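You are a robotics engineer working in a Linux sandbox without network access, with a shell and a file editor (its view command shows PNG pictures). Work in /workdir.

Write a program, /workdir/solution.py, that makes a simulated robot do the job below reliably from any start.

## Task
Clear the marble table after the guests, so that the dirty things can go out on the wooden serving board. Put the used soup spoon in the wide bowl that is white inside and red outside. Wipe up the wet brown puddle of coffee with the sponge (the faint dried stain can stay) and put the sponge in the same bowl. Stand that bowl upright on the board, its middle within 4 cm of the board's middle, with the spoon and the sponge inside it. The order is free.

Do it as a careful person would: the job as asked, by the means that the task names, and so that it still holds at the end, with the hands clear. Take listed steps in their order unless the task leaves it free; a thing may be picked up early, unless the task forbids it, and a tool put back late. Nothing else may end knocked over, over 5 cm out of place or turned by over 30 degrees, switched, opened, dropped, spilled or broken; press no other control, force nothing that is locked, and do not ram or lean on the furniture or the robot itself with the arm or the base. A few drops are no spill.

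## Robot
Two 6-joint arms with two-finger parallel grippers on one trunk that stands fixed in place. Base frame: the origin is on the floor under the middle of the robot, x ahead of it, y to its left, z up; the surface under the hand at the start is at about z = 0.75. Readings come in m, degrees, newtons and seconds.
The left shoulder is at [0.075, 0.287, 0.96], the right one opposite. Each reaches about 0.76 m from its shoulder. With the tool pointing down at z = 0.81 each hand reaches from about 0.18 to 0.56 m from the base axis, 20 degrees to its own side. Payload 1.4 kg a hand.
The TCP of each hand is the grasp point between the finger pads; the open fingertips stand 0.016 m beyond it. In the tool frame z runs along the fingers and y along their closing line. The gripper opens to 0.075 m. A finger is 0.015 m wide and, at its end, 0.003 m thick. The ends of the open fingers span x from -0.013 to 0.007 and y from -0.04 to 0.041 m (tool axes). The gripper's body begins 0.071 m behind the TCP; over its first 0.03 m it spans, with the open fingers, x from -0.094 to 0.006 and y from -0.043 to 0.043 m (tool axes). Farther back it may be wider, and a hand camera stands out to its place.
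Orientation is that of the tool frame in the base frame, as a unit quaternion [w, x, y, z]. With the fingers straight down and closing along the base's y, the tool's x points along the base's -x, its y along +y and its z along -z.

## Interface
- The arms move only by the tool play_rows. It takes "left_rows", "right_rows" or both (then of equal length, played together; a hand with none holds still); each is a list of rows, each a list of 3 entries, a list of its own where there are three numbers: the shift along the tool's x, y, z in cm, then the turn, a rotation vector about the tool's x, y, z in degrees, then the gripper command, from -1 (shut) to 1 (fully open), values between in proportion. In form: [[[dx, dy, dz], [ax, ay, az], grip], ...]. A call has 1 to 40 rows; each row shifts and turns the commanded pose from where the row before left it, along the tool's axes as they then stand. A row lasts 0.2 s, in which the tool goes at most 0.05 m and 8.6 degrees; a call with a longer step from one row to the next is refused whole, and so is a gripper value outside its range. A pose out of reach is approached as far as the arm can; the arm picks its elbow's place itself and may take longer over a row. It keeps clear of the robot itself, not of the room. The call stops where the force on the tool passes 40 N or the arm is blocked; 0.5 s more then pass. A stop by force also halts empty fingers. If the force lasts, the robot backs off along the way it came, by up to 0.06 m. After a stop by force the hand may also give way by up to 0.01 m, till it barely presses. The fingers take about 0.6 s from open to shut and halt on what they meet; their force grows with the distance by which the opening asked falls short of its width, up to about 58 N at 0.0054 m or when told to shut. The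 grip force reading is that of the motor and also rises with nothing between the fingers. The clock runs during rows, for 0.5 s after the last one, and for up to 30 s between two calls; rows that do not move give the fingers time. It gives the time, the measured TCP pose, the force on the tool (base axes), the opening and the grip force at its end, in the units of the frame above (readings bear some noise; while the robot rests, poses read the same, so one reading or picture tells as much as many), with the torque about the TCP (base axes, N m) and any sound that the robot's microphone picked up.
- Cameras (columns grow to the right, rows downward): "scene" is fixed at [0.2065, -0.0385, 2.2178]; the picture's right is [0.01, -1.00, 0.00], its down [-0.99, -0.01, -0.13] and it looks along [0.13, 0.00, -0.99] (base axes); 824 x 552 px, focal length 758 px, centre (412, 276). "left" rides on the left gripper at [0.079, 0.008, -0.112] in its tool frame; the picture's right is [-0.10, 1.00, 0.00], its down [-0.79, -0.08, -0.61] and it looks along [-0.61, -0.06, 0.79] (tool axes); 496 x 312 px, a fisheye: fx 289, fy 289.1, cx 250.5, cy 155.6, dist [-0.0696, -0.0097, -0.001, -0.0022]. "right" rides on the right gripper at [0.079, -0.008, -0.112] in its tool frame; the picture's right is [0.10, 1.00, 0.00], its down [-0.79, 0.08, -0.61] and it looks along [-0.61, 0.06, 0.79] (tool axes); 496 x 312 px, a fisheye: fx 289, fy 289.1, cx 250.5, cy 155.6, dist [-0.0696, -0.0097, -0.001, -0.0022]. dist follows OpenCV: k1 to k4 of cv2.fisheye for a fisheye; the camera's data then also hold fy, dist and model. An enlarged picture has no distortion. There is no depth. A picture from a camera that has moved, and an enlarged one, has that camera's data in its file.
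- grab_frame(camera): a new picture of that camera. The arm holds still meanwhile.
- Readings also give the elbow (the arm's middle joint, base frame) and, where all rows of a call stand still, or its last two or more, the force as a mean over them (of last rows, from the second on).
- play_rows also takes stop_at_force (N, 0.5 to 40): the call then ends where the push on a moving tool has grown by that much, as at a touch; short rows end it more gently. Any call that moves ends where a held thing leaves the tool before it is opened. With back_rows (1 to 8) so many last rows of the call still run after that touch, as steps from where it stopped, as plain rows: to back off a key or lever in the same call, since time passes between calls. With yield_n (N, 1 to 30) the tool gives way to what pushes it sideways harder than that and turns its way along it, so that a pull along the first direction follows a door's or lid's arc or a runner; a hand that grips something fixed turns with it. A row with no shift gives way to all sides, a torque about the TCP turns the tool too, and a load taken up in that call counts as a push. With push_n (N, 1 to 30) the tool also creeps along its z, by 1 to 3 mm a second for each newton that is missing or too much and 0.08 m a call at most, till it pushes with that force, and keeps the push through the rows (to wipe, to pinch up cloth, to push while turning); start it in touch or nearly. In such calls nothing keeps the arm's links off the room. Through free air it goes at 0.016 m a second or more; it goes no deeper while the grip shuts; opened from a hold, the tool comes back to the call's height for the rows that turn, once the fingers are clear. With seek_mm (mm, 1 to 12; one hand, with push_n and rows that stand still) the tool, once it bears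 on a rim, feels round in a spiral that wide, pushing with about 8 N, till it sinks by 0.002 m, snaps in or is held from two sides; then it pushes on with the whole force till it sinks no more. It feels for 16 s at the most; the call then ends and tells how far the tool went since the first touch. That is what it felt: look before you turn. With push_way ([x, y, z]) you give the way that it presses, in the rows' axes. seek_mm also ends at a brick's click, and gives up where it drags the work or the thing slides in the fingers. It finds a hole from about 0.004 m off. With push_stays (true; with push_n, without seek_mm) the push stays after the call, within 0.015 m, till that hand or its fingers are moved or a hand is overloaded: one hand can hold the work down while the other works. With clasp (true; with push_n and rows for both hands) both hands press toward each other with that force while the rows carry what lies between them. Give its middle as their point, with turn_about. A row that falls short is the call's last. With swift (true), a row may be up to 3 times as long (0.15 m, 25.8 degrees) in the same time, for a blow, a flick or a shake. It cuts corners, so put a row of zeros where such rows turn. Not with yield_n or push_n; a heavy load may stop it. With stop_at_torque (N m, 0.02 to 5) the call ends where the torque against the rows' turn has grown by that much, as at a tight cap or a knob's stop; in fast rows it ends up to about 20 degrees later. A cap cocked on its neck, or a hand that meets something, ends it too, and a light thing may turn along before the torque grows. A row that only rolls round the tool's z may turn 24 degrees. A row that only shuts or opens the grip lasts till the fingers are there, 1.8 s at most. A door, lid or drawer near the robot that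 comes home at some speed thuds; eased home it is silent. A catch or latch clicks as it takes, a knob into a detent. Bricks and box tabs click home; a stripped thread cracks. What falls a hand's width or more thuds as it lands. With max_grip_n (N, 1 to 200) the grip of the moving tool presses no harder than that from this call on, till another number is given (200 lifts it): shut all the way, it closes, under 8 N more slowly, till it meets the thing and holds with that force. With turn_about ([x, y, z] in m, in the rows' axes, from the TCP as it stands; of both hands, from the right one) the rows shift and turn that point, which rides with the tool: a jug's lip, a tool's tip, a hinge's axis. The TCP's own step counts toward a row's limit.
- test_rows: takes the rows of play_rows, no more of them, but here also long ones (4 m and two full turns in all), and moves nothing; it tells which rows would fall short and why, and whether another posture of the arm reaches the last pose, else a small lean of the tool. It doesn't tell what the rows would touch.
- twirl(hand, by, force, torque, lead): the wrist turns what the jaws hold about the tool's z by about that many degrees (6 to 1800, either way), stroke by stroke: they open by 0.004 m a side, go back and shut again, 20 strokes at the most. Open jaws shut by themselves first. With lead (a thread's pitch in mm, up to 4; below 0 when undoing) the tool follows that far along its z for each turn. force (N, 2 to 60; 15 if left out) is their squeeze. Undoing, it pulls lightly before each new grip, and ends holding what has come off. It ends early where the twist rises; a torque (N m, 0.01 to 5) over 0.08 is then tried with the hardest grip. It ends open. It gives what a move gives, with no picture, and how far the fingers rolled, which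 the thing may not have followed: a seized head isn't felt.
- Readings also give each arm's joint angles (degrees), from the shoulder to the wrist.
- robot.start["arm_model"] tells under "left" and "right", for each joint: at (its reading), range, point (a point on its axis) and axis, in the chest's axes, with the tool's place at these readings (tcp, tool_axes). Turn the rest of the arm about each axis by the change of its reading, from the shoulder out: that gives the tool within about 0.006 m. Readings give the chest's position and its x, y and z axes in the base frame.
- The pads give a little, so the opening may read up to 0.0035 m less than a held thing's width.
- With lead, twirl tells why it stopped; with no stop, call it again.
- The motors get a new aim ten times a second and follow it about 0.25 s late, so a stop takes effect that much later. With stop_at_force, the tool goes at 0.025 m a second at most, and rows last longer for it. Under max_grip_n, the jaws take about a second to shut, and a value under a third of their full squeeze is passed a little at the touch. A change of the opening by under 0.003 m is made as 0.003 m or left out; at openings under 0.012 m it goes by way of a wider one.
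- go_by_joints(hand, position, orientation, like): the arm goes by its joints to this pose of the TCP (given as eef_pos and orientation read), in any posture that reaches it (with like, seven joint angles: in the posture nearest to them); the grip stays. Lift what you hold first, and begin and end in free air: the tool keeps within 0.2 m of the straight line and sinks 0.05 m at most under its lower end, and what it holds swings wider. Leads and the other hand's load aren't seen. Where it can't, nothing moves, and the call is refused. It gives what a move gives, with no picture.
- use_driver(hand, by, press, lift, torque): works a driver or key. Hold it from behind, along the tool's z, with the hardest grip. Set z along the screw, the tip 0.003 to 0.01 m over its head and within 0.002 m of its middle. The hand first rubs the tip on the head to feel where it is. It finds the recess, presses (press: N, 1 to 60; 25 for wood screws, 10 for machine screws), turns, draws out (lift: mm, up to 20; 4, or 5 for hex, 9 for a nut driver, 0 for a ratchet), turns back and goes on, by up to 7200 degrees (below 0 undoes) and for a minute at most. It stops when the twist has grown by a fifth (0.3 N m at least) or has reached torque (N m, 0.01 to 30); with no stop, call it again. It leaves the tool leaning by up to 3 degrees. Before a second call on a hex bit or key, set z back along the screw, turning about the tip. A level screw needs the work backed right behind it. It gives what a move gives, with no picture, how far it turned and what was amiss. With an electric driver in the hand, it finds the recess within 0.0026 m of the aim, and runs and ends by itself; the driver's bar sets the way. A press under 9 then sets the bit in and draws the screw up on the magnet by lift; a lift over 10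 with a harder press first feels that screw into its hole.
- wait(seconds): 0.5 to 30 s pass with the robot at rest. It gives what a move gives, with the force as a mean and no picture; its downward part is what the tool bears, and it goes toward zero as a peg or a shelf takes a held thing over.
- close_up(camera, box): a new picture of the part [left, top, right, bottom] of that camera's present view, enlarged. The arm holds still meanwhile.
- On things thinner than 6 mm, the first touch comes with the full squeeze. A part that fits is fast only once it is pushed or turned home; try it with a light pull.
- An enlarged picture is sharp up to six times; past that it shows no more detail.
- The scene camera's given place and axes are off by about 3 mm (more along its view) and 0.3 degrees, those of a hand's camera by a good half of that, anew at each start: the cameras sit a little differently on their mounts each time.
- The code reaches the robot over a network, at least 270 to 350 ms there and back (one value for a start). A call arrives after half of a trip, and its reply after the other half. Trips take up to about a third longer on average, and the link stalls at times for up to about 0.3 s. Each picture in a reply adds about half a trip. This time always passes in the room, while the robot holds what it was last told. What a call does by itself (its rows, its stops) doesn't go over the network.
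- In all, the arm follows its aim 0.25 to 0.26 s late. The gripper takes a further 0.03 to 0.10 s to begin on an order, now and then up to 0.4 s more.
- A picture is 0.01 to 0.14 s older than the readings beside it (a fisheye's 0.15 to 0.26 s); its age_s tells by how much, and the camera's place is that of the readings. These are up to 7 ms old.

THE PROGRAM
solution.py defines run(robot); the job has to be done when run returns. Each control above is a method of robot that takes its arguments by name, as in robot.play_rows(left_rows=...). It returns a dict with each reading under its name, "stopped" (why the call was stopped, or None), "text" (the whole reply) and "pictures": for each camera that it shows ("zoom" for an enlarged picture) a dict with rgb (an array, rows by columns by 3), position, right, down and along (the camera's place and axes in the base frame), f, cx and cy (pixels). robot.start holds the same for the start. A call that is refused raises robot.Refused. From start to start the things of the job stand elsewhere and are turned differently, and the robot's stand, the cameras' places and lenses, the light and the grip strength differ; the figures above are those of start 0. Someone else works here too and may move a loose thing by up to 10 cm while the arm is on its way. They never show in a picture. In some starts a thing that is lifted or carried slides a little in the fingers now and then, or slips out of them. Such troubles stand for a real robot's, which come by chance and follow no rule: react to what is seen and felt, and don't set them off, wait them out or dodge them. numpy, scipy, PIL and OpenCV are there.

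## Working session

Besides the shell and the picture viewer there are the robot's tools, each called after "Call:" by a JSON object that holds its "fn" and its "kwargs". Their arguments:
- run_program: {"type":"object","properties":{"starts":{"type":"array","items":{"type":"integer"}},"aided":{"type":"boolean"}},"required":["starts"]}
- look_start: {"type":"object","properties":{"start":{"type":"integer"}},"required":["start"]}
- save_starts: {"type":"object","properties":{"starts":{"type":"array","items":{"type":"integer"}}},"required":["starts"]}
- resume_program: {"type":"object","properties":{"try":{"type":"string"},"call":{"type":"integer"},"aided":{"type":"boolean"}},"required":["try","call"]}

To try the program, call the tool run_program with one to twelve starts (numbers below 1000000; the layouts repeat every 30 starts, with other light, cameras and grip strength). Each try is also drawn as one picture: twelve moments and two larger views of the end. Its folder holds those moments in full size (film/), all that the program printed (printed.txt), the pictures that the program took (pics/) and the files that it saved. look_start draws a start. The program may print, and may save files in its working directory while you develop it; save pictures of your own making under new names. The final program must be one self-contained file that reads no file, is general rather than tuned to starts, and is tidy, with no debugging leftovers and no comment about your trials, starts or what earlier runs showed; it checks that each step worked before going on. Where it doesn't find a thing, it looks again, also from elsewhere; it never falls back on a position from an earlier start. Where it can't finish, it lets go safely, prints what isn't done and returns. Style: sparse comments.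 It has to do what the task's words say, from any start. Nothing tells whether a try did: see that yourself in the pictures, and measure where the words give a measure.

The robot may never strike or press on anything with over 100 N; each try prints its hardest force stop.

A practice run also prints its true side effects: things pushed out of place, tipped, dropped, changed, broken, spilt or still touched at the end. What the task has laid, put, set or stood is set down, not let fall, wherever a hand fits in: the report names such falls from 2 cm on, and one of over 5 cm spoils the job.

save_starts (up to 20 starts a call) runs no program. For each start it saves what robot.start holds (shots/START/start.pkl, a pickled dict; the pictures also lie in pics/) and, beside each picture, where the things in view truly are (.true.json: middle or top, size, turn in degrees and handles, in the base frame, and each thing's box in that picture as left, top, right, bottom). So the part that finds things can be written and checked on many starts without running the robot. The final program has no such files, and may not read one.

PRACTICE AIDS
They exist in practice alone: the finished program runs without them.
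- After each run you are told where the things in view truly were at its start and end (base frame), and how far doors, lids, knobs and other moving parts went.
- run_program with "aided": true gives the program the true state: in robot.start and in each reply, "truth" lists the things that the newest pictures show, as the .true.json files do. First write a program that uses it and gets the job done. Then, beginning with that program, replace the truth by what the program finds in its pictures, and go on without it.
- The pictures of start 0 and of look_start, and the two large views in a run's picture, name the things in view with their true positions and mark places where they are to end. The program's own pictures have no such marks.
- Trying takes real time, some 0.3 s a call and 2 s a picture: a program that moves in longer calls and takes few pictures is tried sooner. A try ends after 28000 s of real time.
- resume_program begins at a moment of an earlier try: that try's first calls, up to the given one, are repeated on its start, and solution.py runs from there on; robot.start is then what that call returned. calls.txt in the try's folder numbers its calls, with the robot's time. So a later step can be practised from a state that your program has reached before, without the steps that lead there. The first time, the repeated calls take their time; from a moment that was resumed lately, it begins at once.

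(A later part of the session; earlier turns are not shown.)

View /workdir/view/z.png

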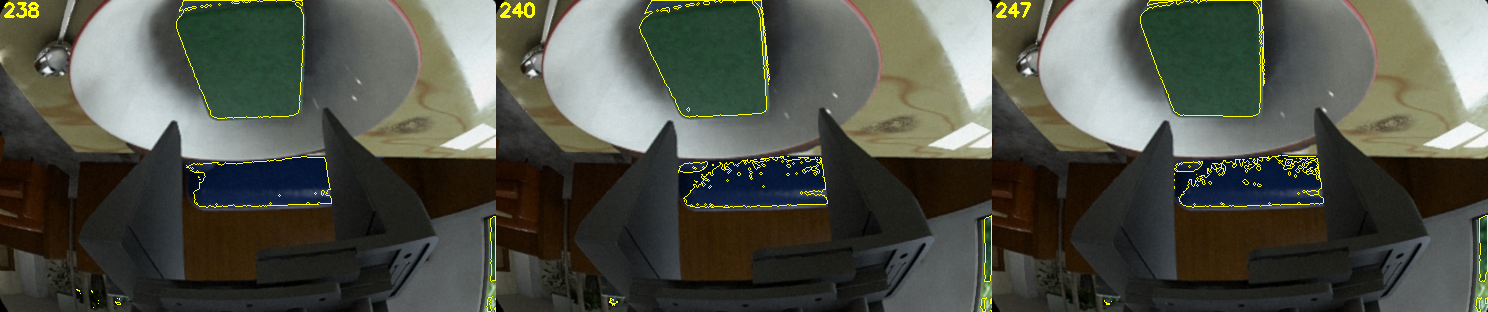

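```bash
cd /workdir && wc -l src/*.py && cat src/e_job.py
```

```text
  174 src/a_geometry.py
  170 src/b_vision.py
  152 src/c_arm.py
  132 src/d_plan.py
  454 src/e_job.py
   81 src/z_spy.py
 1163 total


# ---------------------------------------------------------------- looking

SURE = {'bowl': 0.55, 'board': 0.5, 'sponge': 0.55, 'spoon': 0.5}
ROOM = {'bowl': 0.11, 'sponge': 0.07, 'spoon': 0.1}
MIDDLE, SPAN = np.array([0.55, 0.0, TABLE]), 0.45
LOOKOUTS = ((0.27, 0.15, 1.015), (0.4, 0.25, 0.97))
CENTRED = 0.03


class Scene:
    """What the cameras tell about the table."""

    def __init__(self, robot):
        self.robot = robot
        self.arms = {hand: Arm(robot, hand) for hand in SIDE}
        self.things, self.forms, self.inside = {}, {}, set()
        self.overview, self.table, self.board = None, False, None
        self.spill, self.coffee = None, None

    def picture(self, camera):
        cam = self.robot.grab_frame(camera=camera)['pictures'][camera]
        return Picture(cam, [arm.balls() for arm in self.arms.values()])

    def enlarged(self, point, half):
        corners = self.overview.project(point + np.array([[x, y, 0] for x, y in product((-half, half), repeat=2)]))
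        box = np.clip([corners.min(0), corners.max(0)], 0, self.table.shape[::-1]).astype(int).ravel().tolist()
        cam = self.robot.close_up(camera='scene', box=box)['pictures']['zoom']
        return Picture(cam, [arm.balls() for arm in self.arms.values()])

    def park(self):
        for arm in self.arms.values():
            arm.park(self.things)

    def survey(self):
        """Looks at everything anew, and from the hands too if something is missing."""
        self.park()
        self.overview = self.picture('scene')
        self.table = self.table | self.overview.table()
        self.things, self.inside = {}, set()
        self.look(self.overview, self.table)
        for (x, y, z), hand in product(LOOKOUTS, SIDE):
            if len(self.things) < 4 or self.spill is None:
                arm = self.arms[hand]
                arm.opening = OPEN
                arm.travel(Pose((x, y * SIDE[hand], z), DOWN), self.things)
                picture = self.picture(hand)
                self.park()
                self.look(picture, picture.table())
        if self.spill is not None:
            close = self.enlarged(self.spill, 0.1)
            patches = [patch for area, patch in close.coffee(self.spill, 0.12, ~close.covered(self.things, 12))
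                       if area > 8e-6]
            self.coffee = np.vstack(patches) if patches else None

    def look(self, picture, table):
        """Adds those of the missing things that the picture shows."""
        things = self.things
        bowl, sure = (None, 0) if 'bowl' in things else picture.bowl(MIDDLE + 0.009 * UP, SPAN)
        if sure > SURE['bowl']:
            things['bowl'] = bowl
        if 'board' not in things:
            self.find_board(picture, table & ~picture.covered(things, 3))
        if sure > SURE['bowl']:
            self.look_into_bowl()
        for name in ('sponge', 'spoon'):
            if self.find(picture, name, table & ~picture.covered(things, 3, 'board')):
                things[name].p[2] = self.support(things[name].p)
        if self.spill is None:
            area, patch = best_of(picture.coffee(MIDDLE, SPAN, table & ~picture.covered(things, 3)))[:2]
            if area > 3e-4:
                self.spill = patch.mean(0)

    def find(self, picture, name, where, centre=MIDDLE, half=SPAN):
        """Looks for a missing thing in each form that it may take."""
        if name in self.things:
            return False
        evidence, found = picture.evidence(name, where), []
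        for form in (form for form in SHAPES if form.startswith(name)):
            pose, sure = picture.search(form, evidence, centre, half)
            if sure > SURE[name]:
                found.append((picture.votes(form, pose, evidence).sum(), form, pose))
        if found:
            _, self.forms[name], self.things[name] = best_of(found)
        return bool(found)

    def find_board(self, picture, where):
        """The bowl may hide most of the board, so it keeps its last pose unless another fits clearly better."""
        evidence = picture.evidence('board', where)
        self.find(picture, 'board', where)
        old, new = (None if pose is None else picture.votes('board', pose, evidence).sum()
                    for pose in (self.board, self.things.get('board')))
        if old is not None and old >= 0.9 * (new or 0):
            self.things['board'] = self.board
        self.board = self.things.get('board')

    def look_into_bowl(self):
        bowl = self.things['bowl']
        close = self.enlarged(bowl.p + 0.07 * UP, 0.11)
        self.things['bowl'] = bowl = close.bowl(np.r_[bowl.p[:2], self.support(bowl.p)], 0.02)[0]
        azimuth, contrast = close.handle(bowl)
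        if contrast > 0.08:
            self.things['spoon'] = spoon_in_bowl(bowl, azimuth)
            self.inside.add('spoon')
        if self.find(close, 'sponge', close.covered({'bowl': bowl}, 0), bowl.p + 0.045 * UP, 0.05):
            self.inside.add('sponge')

    def sight(self, arm, name, expected, half, part=(0, 0, 0.045)):
        """Where the hand's own camera sees a thing, which may differ by centimetres from the scene camera."""
        picture = self.picture(arm.hand)
        if name == 'bowl':
            pose, sure = picture.bowl(self.things['bowl'].p, 0.046, arm.pose.p)
            seen = expected + (pose.carry(expected.R @ part) - expected.carry(np.array(part)))
            return seen if sure > (0.25 if arm.held else 0.38) and apart(seen.p, expected.p) < half else None
        yaws = expected.yaw + np.radians(np.arange(-24, 25, 6))
        evidence = cv2.GaussianBlur(picture.evidence(name), (0, 0), 3 if name == 'sponge' else 0.1)
        pose, sure = picture.search(self.forms[name], evidence, expected.p, half, yaws)
        return pose if sure > (0.45 if name == 'sponge' else 0.1) else None

    def sponge_at_jaws(self, arm):
        """Which cells round the TCP the sponge covers in the hand's view."""
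        picture = Picture(self.robot.grab_frame(camera=arm.hand)['pictures'][arm.hand])
        plan = picture.from_above(picture.evidence('sponge'), arm.pose.p, 0.055, 0.002, arm.pose.R)[0]
        return cv2.blur(plan, (3, 3)) > 0.3

    def board_is_gone(self):
        picture = self.picture('scene')
        votes = picture.votes('board', self.things['board'], picture.evidence('board'))
        return np.mean(votes < 0) > max(0.04, 0.35 * np.mean(votes > 0))

    def bowl_is_gone(self):
        known = self.things['bowl']
        pose, sure = self.picture('scene').bowl(known.p, 0.12)
        if sure < 0.45 or apart(pose.p, known.p) < 0.015:
            return False
        for name in ('bowl', *self.inside):
            self.things[name] += pose.p - known.p
        return True

    def support(self, point):
        if 'board' not in self.things:
            return TABLE
        x, y, _ = self.things['board'].inverse().carry(point)
        return BOARD_TOP if abs(x / 0.16) ** 2.8 + abs(y / 0.077) ** 2.8 < 1 else TABLE

    def is_free(self, point, name):
        """Whether the thing has room to stand on the bare table there."""
        others = Obstacles(self.things, [name, *self.inside]).tree.data
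        return (np.linalg.norm(others[:, :2] - point[:2], axis=1).min() > ROOM[name]
                and (self.spill is None or apart(point, self.spill) > 1.6 * ROOM[name])
                and self.overview.from_above(self.table, np.array(point), 0.075, 0.015)[0].min() > 0.5)

    def sponge_size(self):
        """Half its length, half its width and its height, as it lies."""
        return SHAPES[self.forms['sponge']][0].max(0)

    def lies_out(self, name):
        return name in self.things and name not in self.inside

    def is_centred(self):
        things = self.things
        return 'bowl' in things and 'board' in things and apart(things['bowl'].p, things['board'].p) < CENTRED

    def undone(self):
        done = {'put the spoon in the bowl': 'spoon' in self.inside,
                'wipe up the puddle': self.spill is not None and self.coffee is None,
                'put the sponge in the bowl': 'sponge' in self.inside,
                'stand the bowl on the middle of the board': self.is_centred()}
        return [step for step in done if not done[step]]


# ---------------------------------------------------------------- the job

BOWL_WEIGHT = 5.0


class Job(Scene):
    def __init__(self, robot):
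        super().__init__(robot)
        self.doubted = set()

    def approach(self, arm, name, grasp, opening, way, far, near, slack):
        """Comes up to a thing, aiming anew by the hand's camera until the jaws are in line; gives the tool's goal."""
        pose = self.things[name]
        arm.opening = opening
        arm.travel(pose @ grasp + (far + 0.03) * way, self.things)
        if name == 'bowl' and self.bowl_is_gone():
            raise Setback('the bowl is not where it was')
        for distance in (far, near, near, near, near):
            arm.line(pose @ grasp + distance * way)
            arm.take_up_lag()
            seen = self.sight(arm, name, pose, 0.055 if distance == far else 0.02, grasp.p)
            if seen is None or (apart(seen.p, pose.p) > 0.035 and name not in self.doubted):
                self.doubted.add(name)
                raise Setback(f'the {name} is not where it was')
            pose = seen if posture(arm.hand, seen @ grasp)[1] > 0.004 else Pose(seen.p, pose.R)
            aim = pose @ grasp + distance * way
            if distance == near and abs((aim.p - arm.pose.p) @ aim.R[:, 1]) < slack:
                break
        return pose @ grasp

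    def close_on(self, arm, name, grasp, force, widths):
        """Gives the hand's offset from where the scene camera would have put it."""
        arm.jaws(0.0, max_grip_n=force)
        if not widths[0] < arm.width < widths[1]:
            raise Setback(f'the fingers missed the {name}')
        arm.held, arm.grasp, arm.source = name, grasp, arm.goal
        return arm.goal.p - (self.things[name] @ grasp).p

    def let_go(self, arm, opening, there):
        self.things[arm.held] = there
        arm.held = None
        arm.jaws(opening, max_grip_n=200)

    def set_down(self, arm, there, offset, opening, above=0.012, slack=0.0):
        """Lowers the held thing till it bears, takes some pressure off it again and lets go."""
        name, goal = arm.held, there @ arm.grasp + offset
        arm.line(goal + (above + 0.012) * UP, 0.012)
        arm.take_up_lag()
        arm.ease_off(arm.touch_down(goal, above, 0.026), slack)
        self.let_go(arm, opening, there)
        if name == 'sponge':
            self.leave_sponge(arm)
        else:
            arm.line(arm.goal + 0.03 * UP, 0.004)
        arm.line(arm.goal + 0.05 * UP)

    def leave_sponge(self, arm):
        """A fingertip may catch in the foam, so the open jaws nudge the sponge off either side and rise briskly."""
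        low, side = arm.goal, arm.goal.R[:, 1]
        for nudge in (0.008, 0.012, 0.016):
            for shift in (nudge, -nudge, 0):
                arm.line(low + shift * side, 0.005)
            views = []
            for shift in (0.045 * UP, 0.05 * UP + 0.018 * side):
                arm.line(low + shift, 0.03)
                views.append(self.sponge_at_jaws(arm))
            if np.all(views, 0).sum() < max(0.72 * np.any(views, 0).sum(), 300):
                return
        raise Setback('the sponge clings to the fingers')

    def ease_of_filling(self, bowl):
        things = {name: pose for name, pose in self.things.items() if name not in self.inside} | {'bowl': bowl}
        eases = [0.0 if self.coffee is not None and apart(bowl.p, self.spill) < 0.17 else 1.0]
        for name in filter(self.lies_out, INTO_BOWL):
            if apart(things[name].p, bowl.p) < ROOM[name] + 0.1:
                eases.append(plan_pick(things, name, things[name], uses_of(things, name))[0])
            if min(eases) > POSSIBLE:
                eases.append(best_of(uses_of(things, name, INTO_BOWL[name]))[0])
        return min(eases)

    def place_for_bowl(self):
        """The board's middle, unless the bowl has yet to be filled and cannot be there."""
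        bowl = self.things['bowl']
        spots = [standing(x, y, TABLE) for x, y in product(np.arange(0.33, 0.6, 0.05), np.arange(-0.3, 0.31, 0.05))]
        spots = [spot for spot in spots if self.is_free(spot.p, 'bowl')]
        board = self.things.get('board', bowl)
        places = [bowl] + sorted(spots, key=lambda spot: apart(spot.p, bowl.p) + apart(spot.p, board.p))
        if 'board' in self.things and not self.is_centred():
            places.insert(0, standing(*board.p[:2], BOARD_TOP))
        return next((place for place in places if self.ease_of_filling(place) > (0.15 if place is bowl else 0.35)),
                    places[0])

    def place_bowl(self):
        if 'bowl' not in self.things:
            return False
        bowl, place = self.things['bowl'], self.place_for_bowl()
        if place is bowl:
            return False
        ease, hand, grasp, there = plan_bowl(self.things, self.inside, place.p)
        if ease < -0.2:
            return False
        arm, opening = self.arms[hand], BOWL_JAWS['sponge' in self.inside]
        arm.line(self.approach(arm, 'bowl', grasp, opening, -(bowl @ grasp).R[:, 2], 0.085, 0.06, 0.006), 0.012)
        offset = self.close_on(arm, 'bowl', grasp, 200, (0.003, 0.02))
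        arm.bear(BOWL_WEIGHT)
        width = arm.width

        def carry_to(place):
            goal = standing(*place.p[:2], BOARD_TOP + 0.034, place.yaw) + offset
            start = arm.goal @ grasp.inverse()
            start.p[2] = goal.p[2]
            for pose in start.steps_to(goal, 0.05):
                # The wall thickens toward the rim, so a growing width tells how far the bowl has slid down.
                stop = pose @ grasp + np.clip(20 * (arm.width - width), 0, 0.04) * UP
                # Coming down onto each stop lets the joints' friction bear part of the load.
                arm.follow(arm.goal.steps_to(stop + 0.004 * UP, 0.0125) + [stop])

        carry_to(bowl)
        arm.take_up_lag()
        carry_to(there)
        if there.p[2] > TABLE and self.board_is_gone():
            there = bowl
            carry_to(there)
        arm.trim = np.zeros(6)
        arm.line(there @ grasp + offset + 0.005 * UP, 0.006)
        arm.follow([there @ grasp + offset] * 6, 0.0)
        for name in self.inside:
            self.things[name] = there @ bowl.inverse() @ self.things[name]
        self.let_go(arm, opening, there)
        arm.line(arm.goal.back(0.1))
        return True

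    def take(self, name, hand, grasp, clearance=0.003):
        """Picks up the spoon, or the sponge with the fingertips clear of its underside; gives arm and offset."""
        arm = self.arms[hand]
        if name == 'spoon':
            goal = self.approach(arm, name, grasp, JAWS[name], UP, 0.05, 0.028, 0.006)
            arm.ease_off(arm.touch_down(goal, 0.002, 0.02), -0.002)
            offset = self.close_on(arm, name, grasp, 25, (0.0015, 0.016))
        else:
            top = self.sponge_size()[2]
            goal = self.approach(arm, name, grasp, JAWS[name], UP, top + 0.04, top + 0.005, 0.0015)
            touch = arm.touch_down(goal + -0.009 * UP, 0.002, 0.02)
            if touch.p[2] > goal.p[2] + 0.013:
                raise Setback('a finger came down on the sponge')
            arm.ease_off(touch, clearance)
            offset = self.close_on(arm, name, grasp, 12, (0.006, 0.062))
        width = arm.width
        arm.line(arm.goal + 0.035 * UP, 0.01)
        if arm.width < 0.8 * width - 0.001:
            raise Setback(f'the {name} is slipping')
        return arm, offset

    def lay_aside(self, arm, offset, uses):
        """Lays the held thing on a free spot from which it is easily taken for one of the uses."""
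        name, uses = arm.held, sorted(uses, key=lambda use: -use[0])[:12]
        obstacles, balls = Obstacles(self.things, [name]), holding(name, arm.grasp, JAWS[name])
        plans = [(-0.1, self.things[name])]
        for point in product(np.arange(0.3, 0.52, 0.04), np.arange(-0.2, 0.34, 0.04), [TABLE]):
            for yaw in around(8) if self.is_free(point, name) else ():
                there = standing(*point, yaw)
                ease = obstacles.ease(arm.hand, there @ arm.grasp, balls)
                if ease > EASY:
                    ease = 0.2 * ease + plan_pick(self.things, name, there, uses)[0]
                    plans.append((ease - 0.3 * apart(point, arm.goal.p), there))
        there = best_of(plans)[1]
        arm.travel(there @ arm.grasp + offset + 0.04 * UP, self.things, 0.025)
        self.set_down(arm, there, offset, JAWS[name])

    def draw_sponge_near(self):
        ease, hand, press, shift = plan_drag(self.things, self.sponge_size(), self.is_free)
        if ease < POSSIBLE:
            return False
        arm = self.arms[hand]
        goal = self.approach(arm, 'sponge', press, 0.0, UP, 0.045, 0.025, 0.006)
        arm.line(goal, 0.008)
        arm.bear(-3.0)
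        arm.line(goal + shift, 0.01)
        arm.bear(0.0)
        arm.line(arm.goal + 0.05 * UP)
        self.things['sponge'] += shift
        return True

    def use(self, name, uses, action, **how):
        """Takes a thing and acts with it or, if it lies badly for that, only moves it; gives False if neither works."""
        things = self.things
        plain, direct = (plan_pick(things, name, things[name], each) for each in (uses_of(things, name), uses))
        if uses and name == 'sponge' and plain[0] < EASY and self.draw_sponge_near():
            return True
        best = min(plain[0], best_of(uses)[0])
        if best < POSSIBLE:
            return False
        if direct[0] < min(0.35, best / 2):
            self.lay_aside(*self.take(name, *plain[1:3]), uses)
        else:
            action(*self.take(name, *direct[1:3], **how), direct[3])
        return True

    def lower_into_bowl(self, arm, _, there):
        bowl = self.things['bowl']
        arm.travel(there @ arm.grasp + 0.1 * UP, self.things, 0.025)
        arm.line(there @ arm.grasp + 0.08 * UP)
        arm.take_up_lag()
        if self.bowl_is_gone():
            raise Setback('the bowl is not where it was')
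        seen = self.sight(arm, 'bowl', bowl, 0.04) or bowl
        arm.line(there @ arm.grasp + (seen.p - bowl.p) + 0.055 * UP, 0.012)
        arm.take_up_lag()
        seen = self.sight(arm, 'bowl', seen, 0.025) or seen
        opening, slack = (OPEN, 0.009) if arm.held == 'sponge' else (0.028, 0.0)
        self.set_down(arm, there, seen.p - bowl.p, opening, 0.036, slack)

    def rub(self, arm, offset, corners):
        corners = [corner @ arm.grasp + offset for corner in corners]
        arm.travel(corners[0] + 0.04 * UP, self.things, 0.025)
        arm.line(corners[0] + 0.02 * UP)
        arm.take_up_lag()
        rise = arm.touch_down(corners[0], 0.006, 0.02).p - corners[0].p
        arm.follow([corners[0] + rise] * 4, -5.0)
        for corner in corners[1:]:
            arm.line(corner + rise, 0.012)
        arm.bear(0.0)
        arm.line(arm.goal + 0.035 * UP, 0.01)
        self.lay_aside(arm, offset, self.ways_into_bowl('sponge') or uses_of(self.things, 'sponge'))

    def ways_into_bowl(self, name):
        return uses_of(self.things, name, INTO_BOWL[name]) if 'bowl' in self.things else []

    def put_spoon(self):
        return self.lies_out('spoon') and self.use('spoon', self.ways_into_bowl('spoon'), self.lower_into_bowl)

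    def wipe(self):
        if self.coffee is None or not self.lies_out('sponge'):
            return False
        return self.use('sponge', uses_of(self.things, 'sponge', plan_wipe, self.coffee), self.rub, clearance=0.009)

    def put_sponge(self):
        return self.lies_out('sponge') and self.use('sponge', self.ways_into_bowl('sponge'), self.lower_into_bowl)

    def recover(self, arm):
        """Puts back what the hand still holds, and draws the hand clear."""
        try:
            if arm.held == 'bowl' and arm.width > 0.003:
                below = arm.goal + (arm.source.p[2] - arm.goal.p[2]) * UP
                arm.line(arm.touch_down(below, max(arm.goal.p[2] - below.p[2], 0), 0.02))
            elif arm.held and arm.width > 0.0015:
                arm.line(arm.goal + 0.02 * UP)
                arm.travel(arm.source + 0.04 * UP, self.things, 0.025)
                self.set_down(arm, arm.source @ arm.grasp.inverse(), np.zeros(3), OPEN)
        except Setback as setback:
            print(setback)
        arm.held = None
        if arm.pose.p[2] < 0.93:
            if arm.width > 0.0015:
                arm.jaws(min(arm.width + 0.03, OPEN), max_grip_n=200)
            arm.follow(arm.goal.steps_to(arm.goal.back(0.06) + 0.02 * UP, 0.015), 0.0)
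        arm.check_drift()


def run(robot):
    job = Job(robot)
    tries = dict.fromkeys((job.place_bowl, job.put_spoon, job.wipe, job.put_sponge), 7)
    upset = False
    for _ in range(32):
        step = None
        try:
            for arm in job.arms.values() if upset else ():
                job.recover(arm)
            upset = False
            job.survey()
            for step in tries:
                if tries[step] > 0 and step():
                    break
            else:
                break
        except (Setback, robot.Refused) as setback:
            print(setback)
            upset = True
        if step:
            tries[step] -= 1
    undone = job.undone()
    print('Not done: ' + '; '.join(undone) if undone else 'All done.')
```

```bash
cd /workdir && cat src/d_plan.py && cat build.sh log.sh ed.py t37.py
```

```text
# ---------------------------------------------------------------- planning
# A plan starts with its ease: 1 leaves room to spare, 0 or less cannot be done.

EASY, POSSIBLE = 0.4, 0.05
BOWL_JAWS = (0.046, 0.036)


def grasps_from_above(tip, pitches):
    """Tool poses in a thing's frame that close across its length, the fingertips at a point; with their costs."""
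    return [(Pose(tip, rz(flip) @ ry(-pitch) @ DOWN).back(0.016), 0.22 * abs(pitch))
            for flip, pitch in product((0, np.pi), np.radians(pitches))]


# The spoon's handle arches highest near the neck, so it lies deepest between the fingers there.
GRASPS = {'spoon': grasps_from_above((0.005, 0, 0.001), range(-20, 31, 10)),
          'sponge': grasps_from_above((0, 0, 0.009), range(-15, 31, 15))}
JAWS = {'spoon': 0.05, 'sponge': OPEN}


def uses_of(things, name, planner=lambda *_: (1.0, None), *given):
    """The hands and grasps with which a planner finds a way, once the thing is held."""
    plans = [(planner(things, hand, grasp, *given)[:2], cost, hand, grasp)
             for hand, (grasp, cost) in product(SIDE, GRASPS[name])]
    return [(ease - cost, cost, hand, grasp, plan) for (ease, plan), cost, hand, grasp in plans if ease > POSSIBLE]


def plan_pick(things, name, pose, uses):
    """Hand, grasp and plan of the use for which a thing is best taken from a pose."""
    obstacles, balls = Obstacles(things, [name]), hand_balls(JAWS[name])
    return best_of((min(ease, *(obstacles.ease(hand, pose @ grasp + h * UP, balls) - cost for h in (0, 0.05))),
                    hand, grasp, plan) for ease, cost, hand, grasp, plan in uses)


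def pinch(azimuth, sign, depth):
    out, wall = heading(azimuth), np.radians(35)
    z, x = -out * np.sin(wall) - UP * np.cos(wall), sign * np.cross(UP, out)
    return Pose((RIM_HEIGHT + 0.004) * UP + 0.09 * out + depth * z + 0.008 * x, np.column_stack([x, np.cross(z, x), z]))


def plan_bowl(things, inside, place):
    """Hand, grasp in the bowl's frame, and the bowl's pose at its new place."""
    bowl, balls = things['bowl'], hand_balls(BOWL_JAWS['sponge' in inside])
    before, after = Obstacles(things, ['bowl']), Obstacles(things, ['bowl', *inside])
    plans = []
    for hand, azimuth, sign, depth in product(SIDE, around(24), (1, -1), (0.036, 0.028)):
        grasp = pinch(azimuth, sign, depth)
        ease = min(before.ease(hand, (bowl @ grasp).back(d), balls) for d in (0.01, 0.045, 0.08))
        for turn in np.radians(np.arange(-60, 61, 15)) if ease > 0 else ():
            there = standing(*place, bowl.yaw + turn)
            ways = [there @ grasp + 0.008 * UP, there @ grasp + 0.05 * UP, bowl @ grasp + 0.06 * UP]
            twist = abs(posture(hand, ways[0])[0][5] - posture(hand, ways[2])[0][5])
            slant = sum(abs(posture(hand, pose)[0][4]) for pose in ways[1:])
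            reach = apart(foot(hand), bowl.p) + apart(foot(hand), place)
            strain = 0.1 * (slant + twist) + 0.2 * (reach - 1) + 30 * (0.036 - depth)
            plans.append((min(ease, *(after.ease(hand, pose, balls) for pose in ways)) - strain, hand, grasp, there))
    return best_of(plans)


def spoon_in_bowl(bowl, azimuth, slope=39, roll=0.0):
    """The spoon with its head on the bowl's floor and its handle toward the rim."""
    R = rz(azimuth + np.pi) @ ry(np.radians(slope)) @ rx(roll)
    return Pose(bowl.p + 0.023 * UP - R @ (0.066, 0, 0.008), R)


def plan_spoon_in_bowl(things, hand, grasp):
    obstacles, balls = Obstacles({'bowl': things['bowl']}), hand_balls(0.028)
    plans = []
    for azimuth, slope, roll in product(around(24), (43, 50), (0, -0.35, 0.35)):
        there = spoon_in_bowl(things['bowl'], azimuth, slope, roll)
        ease = min(obstacles.ease(hand, there @ grasp + h * UP, balls) for h in (0, 0.08))
        plans.append((ease - 0.3 * abs(roll), there))
    return best_of(plans)


def plan_sponge_in_bowl(things, hand, grasp):
    """The sponge's pose deep in the bowl, beside the spoon's handle."""
    bowl, spoon = things['bowl'], things.get('spoon')
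    obstacles, balls = Obstacles(things, ['sponge']), hand_balls(0.07)
    handle = heading(spoon.yaw + np.pi) if spoon and apart(spoon.p, bowl.p) < 0.08 else np.zeros(3)
    outward = heading(np.arctan2(*(bowl.p - foot(hand))[1::-1]))
    plans = []
    for yaw, tilt in product(around(24), (0, 0.2, 0.4)):
        R = Rotation.from_rotvec(tilt * np.cross(outward, UP)).as_matrix() @ rz(yaw)
        there = Pose(bowl.p + 0.045 * UP - 0.01 * handle, R)
        ease = min(obstacles.ease(hand, there @ grasp + h * UP, balls) for h in (0.01, 0.07))
        plans.append((ease - 0.4 * tilt - 0.3 * abs(handle @ heading(yaw)), there))
    return best_of(plans)


INTO_BOWL = {'spoon': plan_spoon_in_bowl, 'sponge': plan_sponge_in_bowl}


def plan_wipe(things, hand, grasp, coffee):
    """The sponge's poses at the corners of a zigzag that covers the coffee."""
    obstacles, balls = Obstacles(things, ['sponge']), holding('sponge', grasp, 0.04)
    plans = []
    for yaw in around(24):
        local = coffee @ rz(yaw)
        low, high = local.min(0), local.max(0)
        middle, spread = (low[0] + high[0]) / 2, max((high[0] - low[0]) / 2 - 0.015, 0.008)
        lanes = np.linspace(middle - spread, middle + spread, int(2 * spread / 0.03) + 2)
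        ends = [low[1] - 0.035, high[1] + 0.035]
        corners = [standing(*(rz(yaw) @ (a, b, TABLE)), yaw)
                   for k, a in enumerate(lanes) for b in ends[::-1 if k % 2 else 1]]
        twist = np.abs(posture(hand, corners[0] @ grasp)[0][4:]).sum()
        plans.append((min(obstacles.ease(hand, c @ grasp, balls) for c in corners) - 0.1 * twist, corners))
    return best_of(plans)


def plan_drag(things, size, is_free):
    """Hand, the pose of its shut fingers on the sponge's far edge, and the shift that brings it within reach."""
    sponge, uses = things['sponge'], uses_of(things, 'sponge')
    hand = min(SIDE, key=lambda hand: apart(foot(hand), sponge.p))
    obstacles, balls = Obstacles(things, ['sponge']), hand_balls(0.0)
    azimuth = np.arctan2(*(sponge.p - foot(hand))[1::-1])
    shifts = [-d * heading(azimuth + a) for d, a in product(np.arange(0.04, 0.27, 0.02), np.linspace(-0.9, 0.9, 7))]
    shifts = [(plan_pick(things, 'sponge', sponge + shift, uses)[0] - 1.5 * np.linalg.norm(shift), shift)
              for shift in shifts if is_free(sponge.p + shift, 'sponge')
              and all(obstacles.tree.query(sponge.p + shift * t)[0] > 0.06 for t in (0.4, 0.7, 1))]
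    gain, shift = best_of(shifts)[:2]
    plans = []
    for roll, tilt, beyond in product(np.radians([-90, -60, 60, 90]), np.radians([20, 30, 40, 50, 60]),
                                      (0.008, -0.008, -0.02)) if gain > 0 else ():
        away = -shift / np.linalg.norm(shift)
        edge = (size[:2] / (np.abs(away @ sponge.R)[:2] + 1e-6)).min()
        tip = sponge.p + (edge + beyond) * away + size[2] * UP
        press = Pose(tip, rz(azimuth) @ ry(-tilt) @ rz(roll) @ DOWN).back(0.016)
        ease = min(obstacles.ease(hand, press + move, balls) for move in (0, 0.05 * UP, shift / 2, shift))
        plans.append((min(ease, 0.6) - 0.2 * tilt + 10 * beyond, hand, sponge.inverse() @ press, shift))
    return best_of(plans)
#!/bin/bash
cd /workdir
if [ "$1" = final ]; then cat src/[a-e]_*.py > solution.py; else cat src/[a-e]_*.py src/z_spy.py > solution.py; fi
python3 -c "import solution"
#!/bin/bash
# usage: log.sh start [pattern]  -> condensed log of the newest run
d=$(/workdir/last.sh $1); echo $d
if [ -n "$2" ]; then grep -v '^\.\.\.' $d/printed.txt | grep -E "$2" | cut -c1-230; else grep -v '^\.\.\.' $d/printed.txt | cut -c1-200; fi
def sub(name, old, new):
    import glob
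    path = glob.glob(f'/workdir/src/{name}_*.py')[0]
    s = open(path).read(); assert s.count(old) == 1, (path, old, s.count(old)); open(path, 'w').write(s.replace(old, new))
def between(name, start, end, new):
    import glob
    path = glob.glob(f'/workdir/src/{name}_*.py')[0]
    s = open(path).read(); i = s.index(start); j = s.index(end, i) if end else len(s); open(path, 'w').write(s[:i] + new + s[j:])
from lib import *
exec(open('/workdir/src/e_job.py').read())
class Fake:
    def __init__(s,fr,n):
        s.fr=[f for f in fr if f['n']>=n]; s.start=s.fr[0]['last']
    def grab_frame(s,camera): return {'pictures':{camera:s.fr.pop(0)['cam']}}
    def close_up(s,camera,box): return {'pictures':{'zoom':s.fr.pop(0)['cam']}}
def job_at(run,n):
    J=Job(Fake(pickle.load(open(run+'/frames.pkl','rb')),n)); J.survey(); return J
if __name__=='__main__':
    J=job_at('runs/056_start192',12)
    th=J.things; print({k:F(v.p) for k,v in th.items()},F(J.spill))
    uses=J.ways_into_bowl('spoon'); print([(round(u[0],2),u[2]) for u in uses])
    e,hand,grasp,_=plan_pick(th,'spoon',th['spoon'],uses_of(th,'spoon'))
    ob,balls=Obstacles(th,['spoon']),holding('spoon',grasp,.05)
    for x in np.arange(.26,.6,.04):
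        row=''
        for y in np.arange(.38,-.35,-.04):
            p=(x,y,TABLE)
            if not J.is_free(p,'spoon'): row+='    -    '; continue
            es=[(ob.ease(hand,standing(*p,a)@grasp,balls),plan_pick(th,'spoon',standing(*p,a),uses)[0]) for a in around(8)]
            b=max(es,key=min); row+=f'{b[0]:4.1f}/{b[1]:4.1f}'
        print(f'{x:.2f}',row)
```

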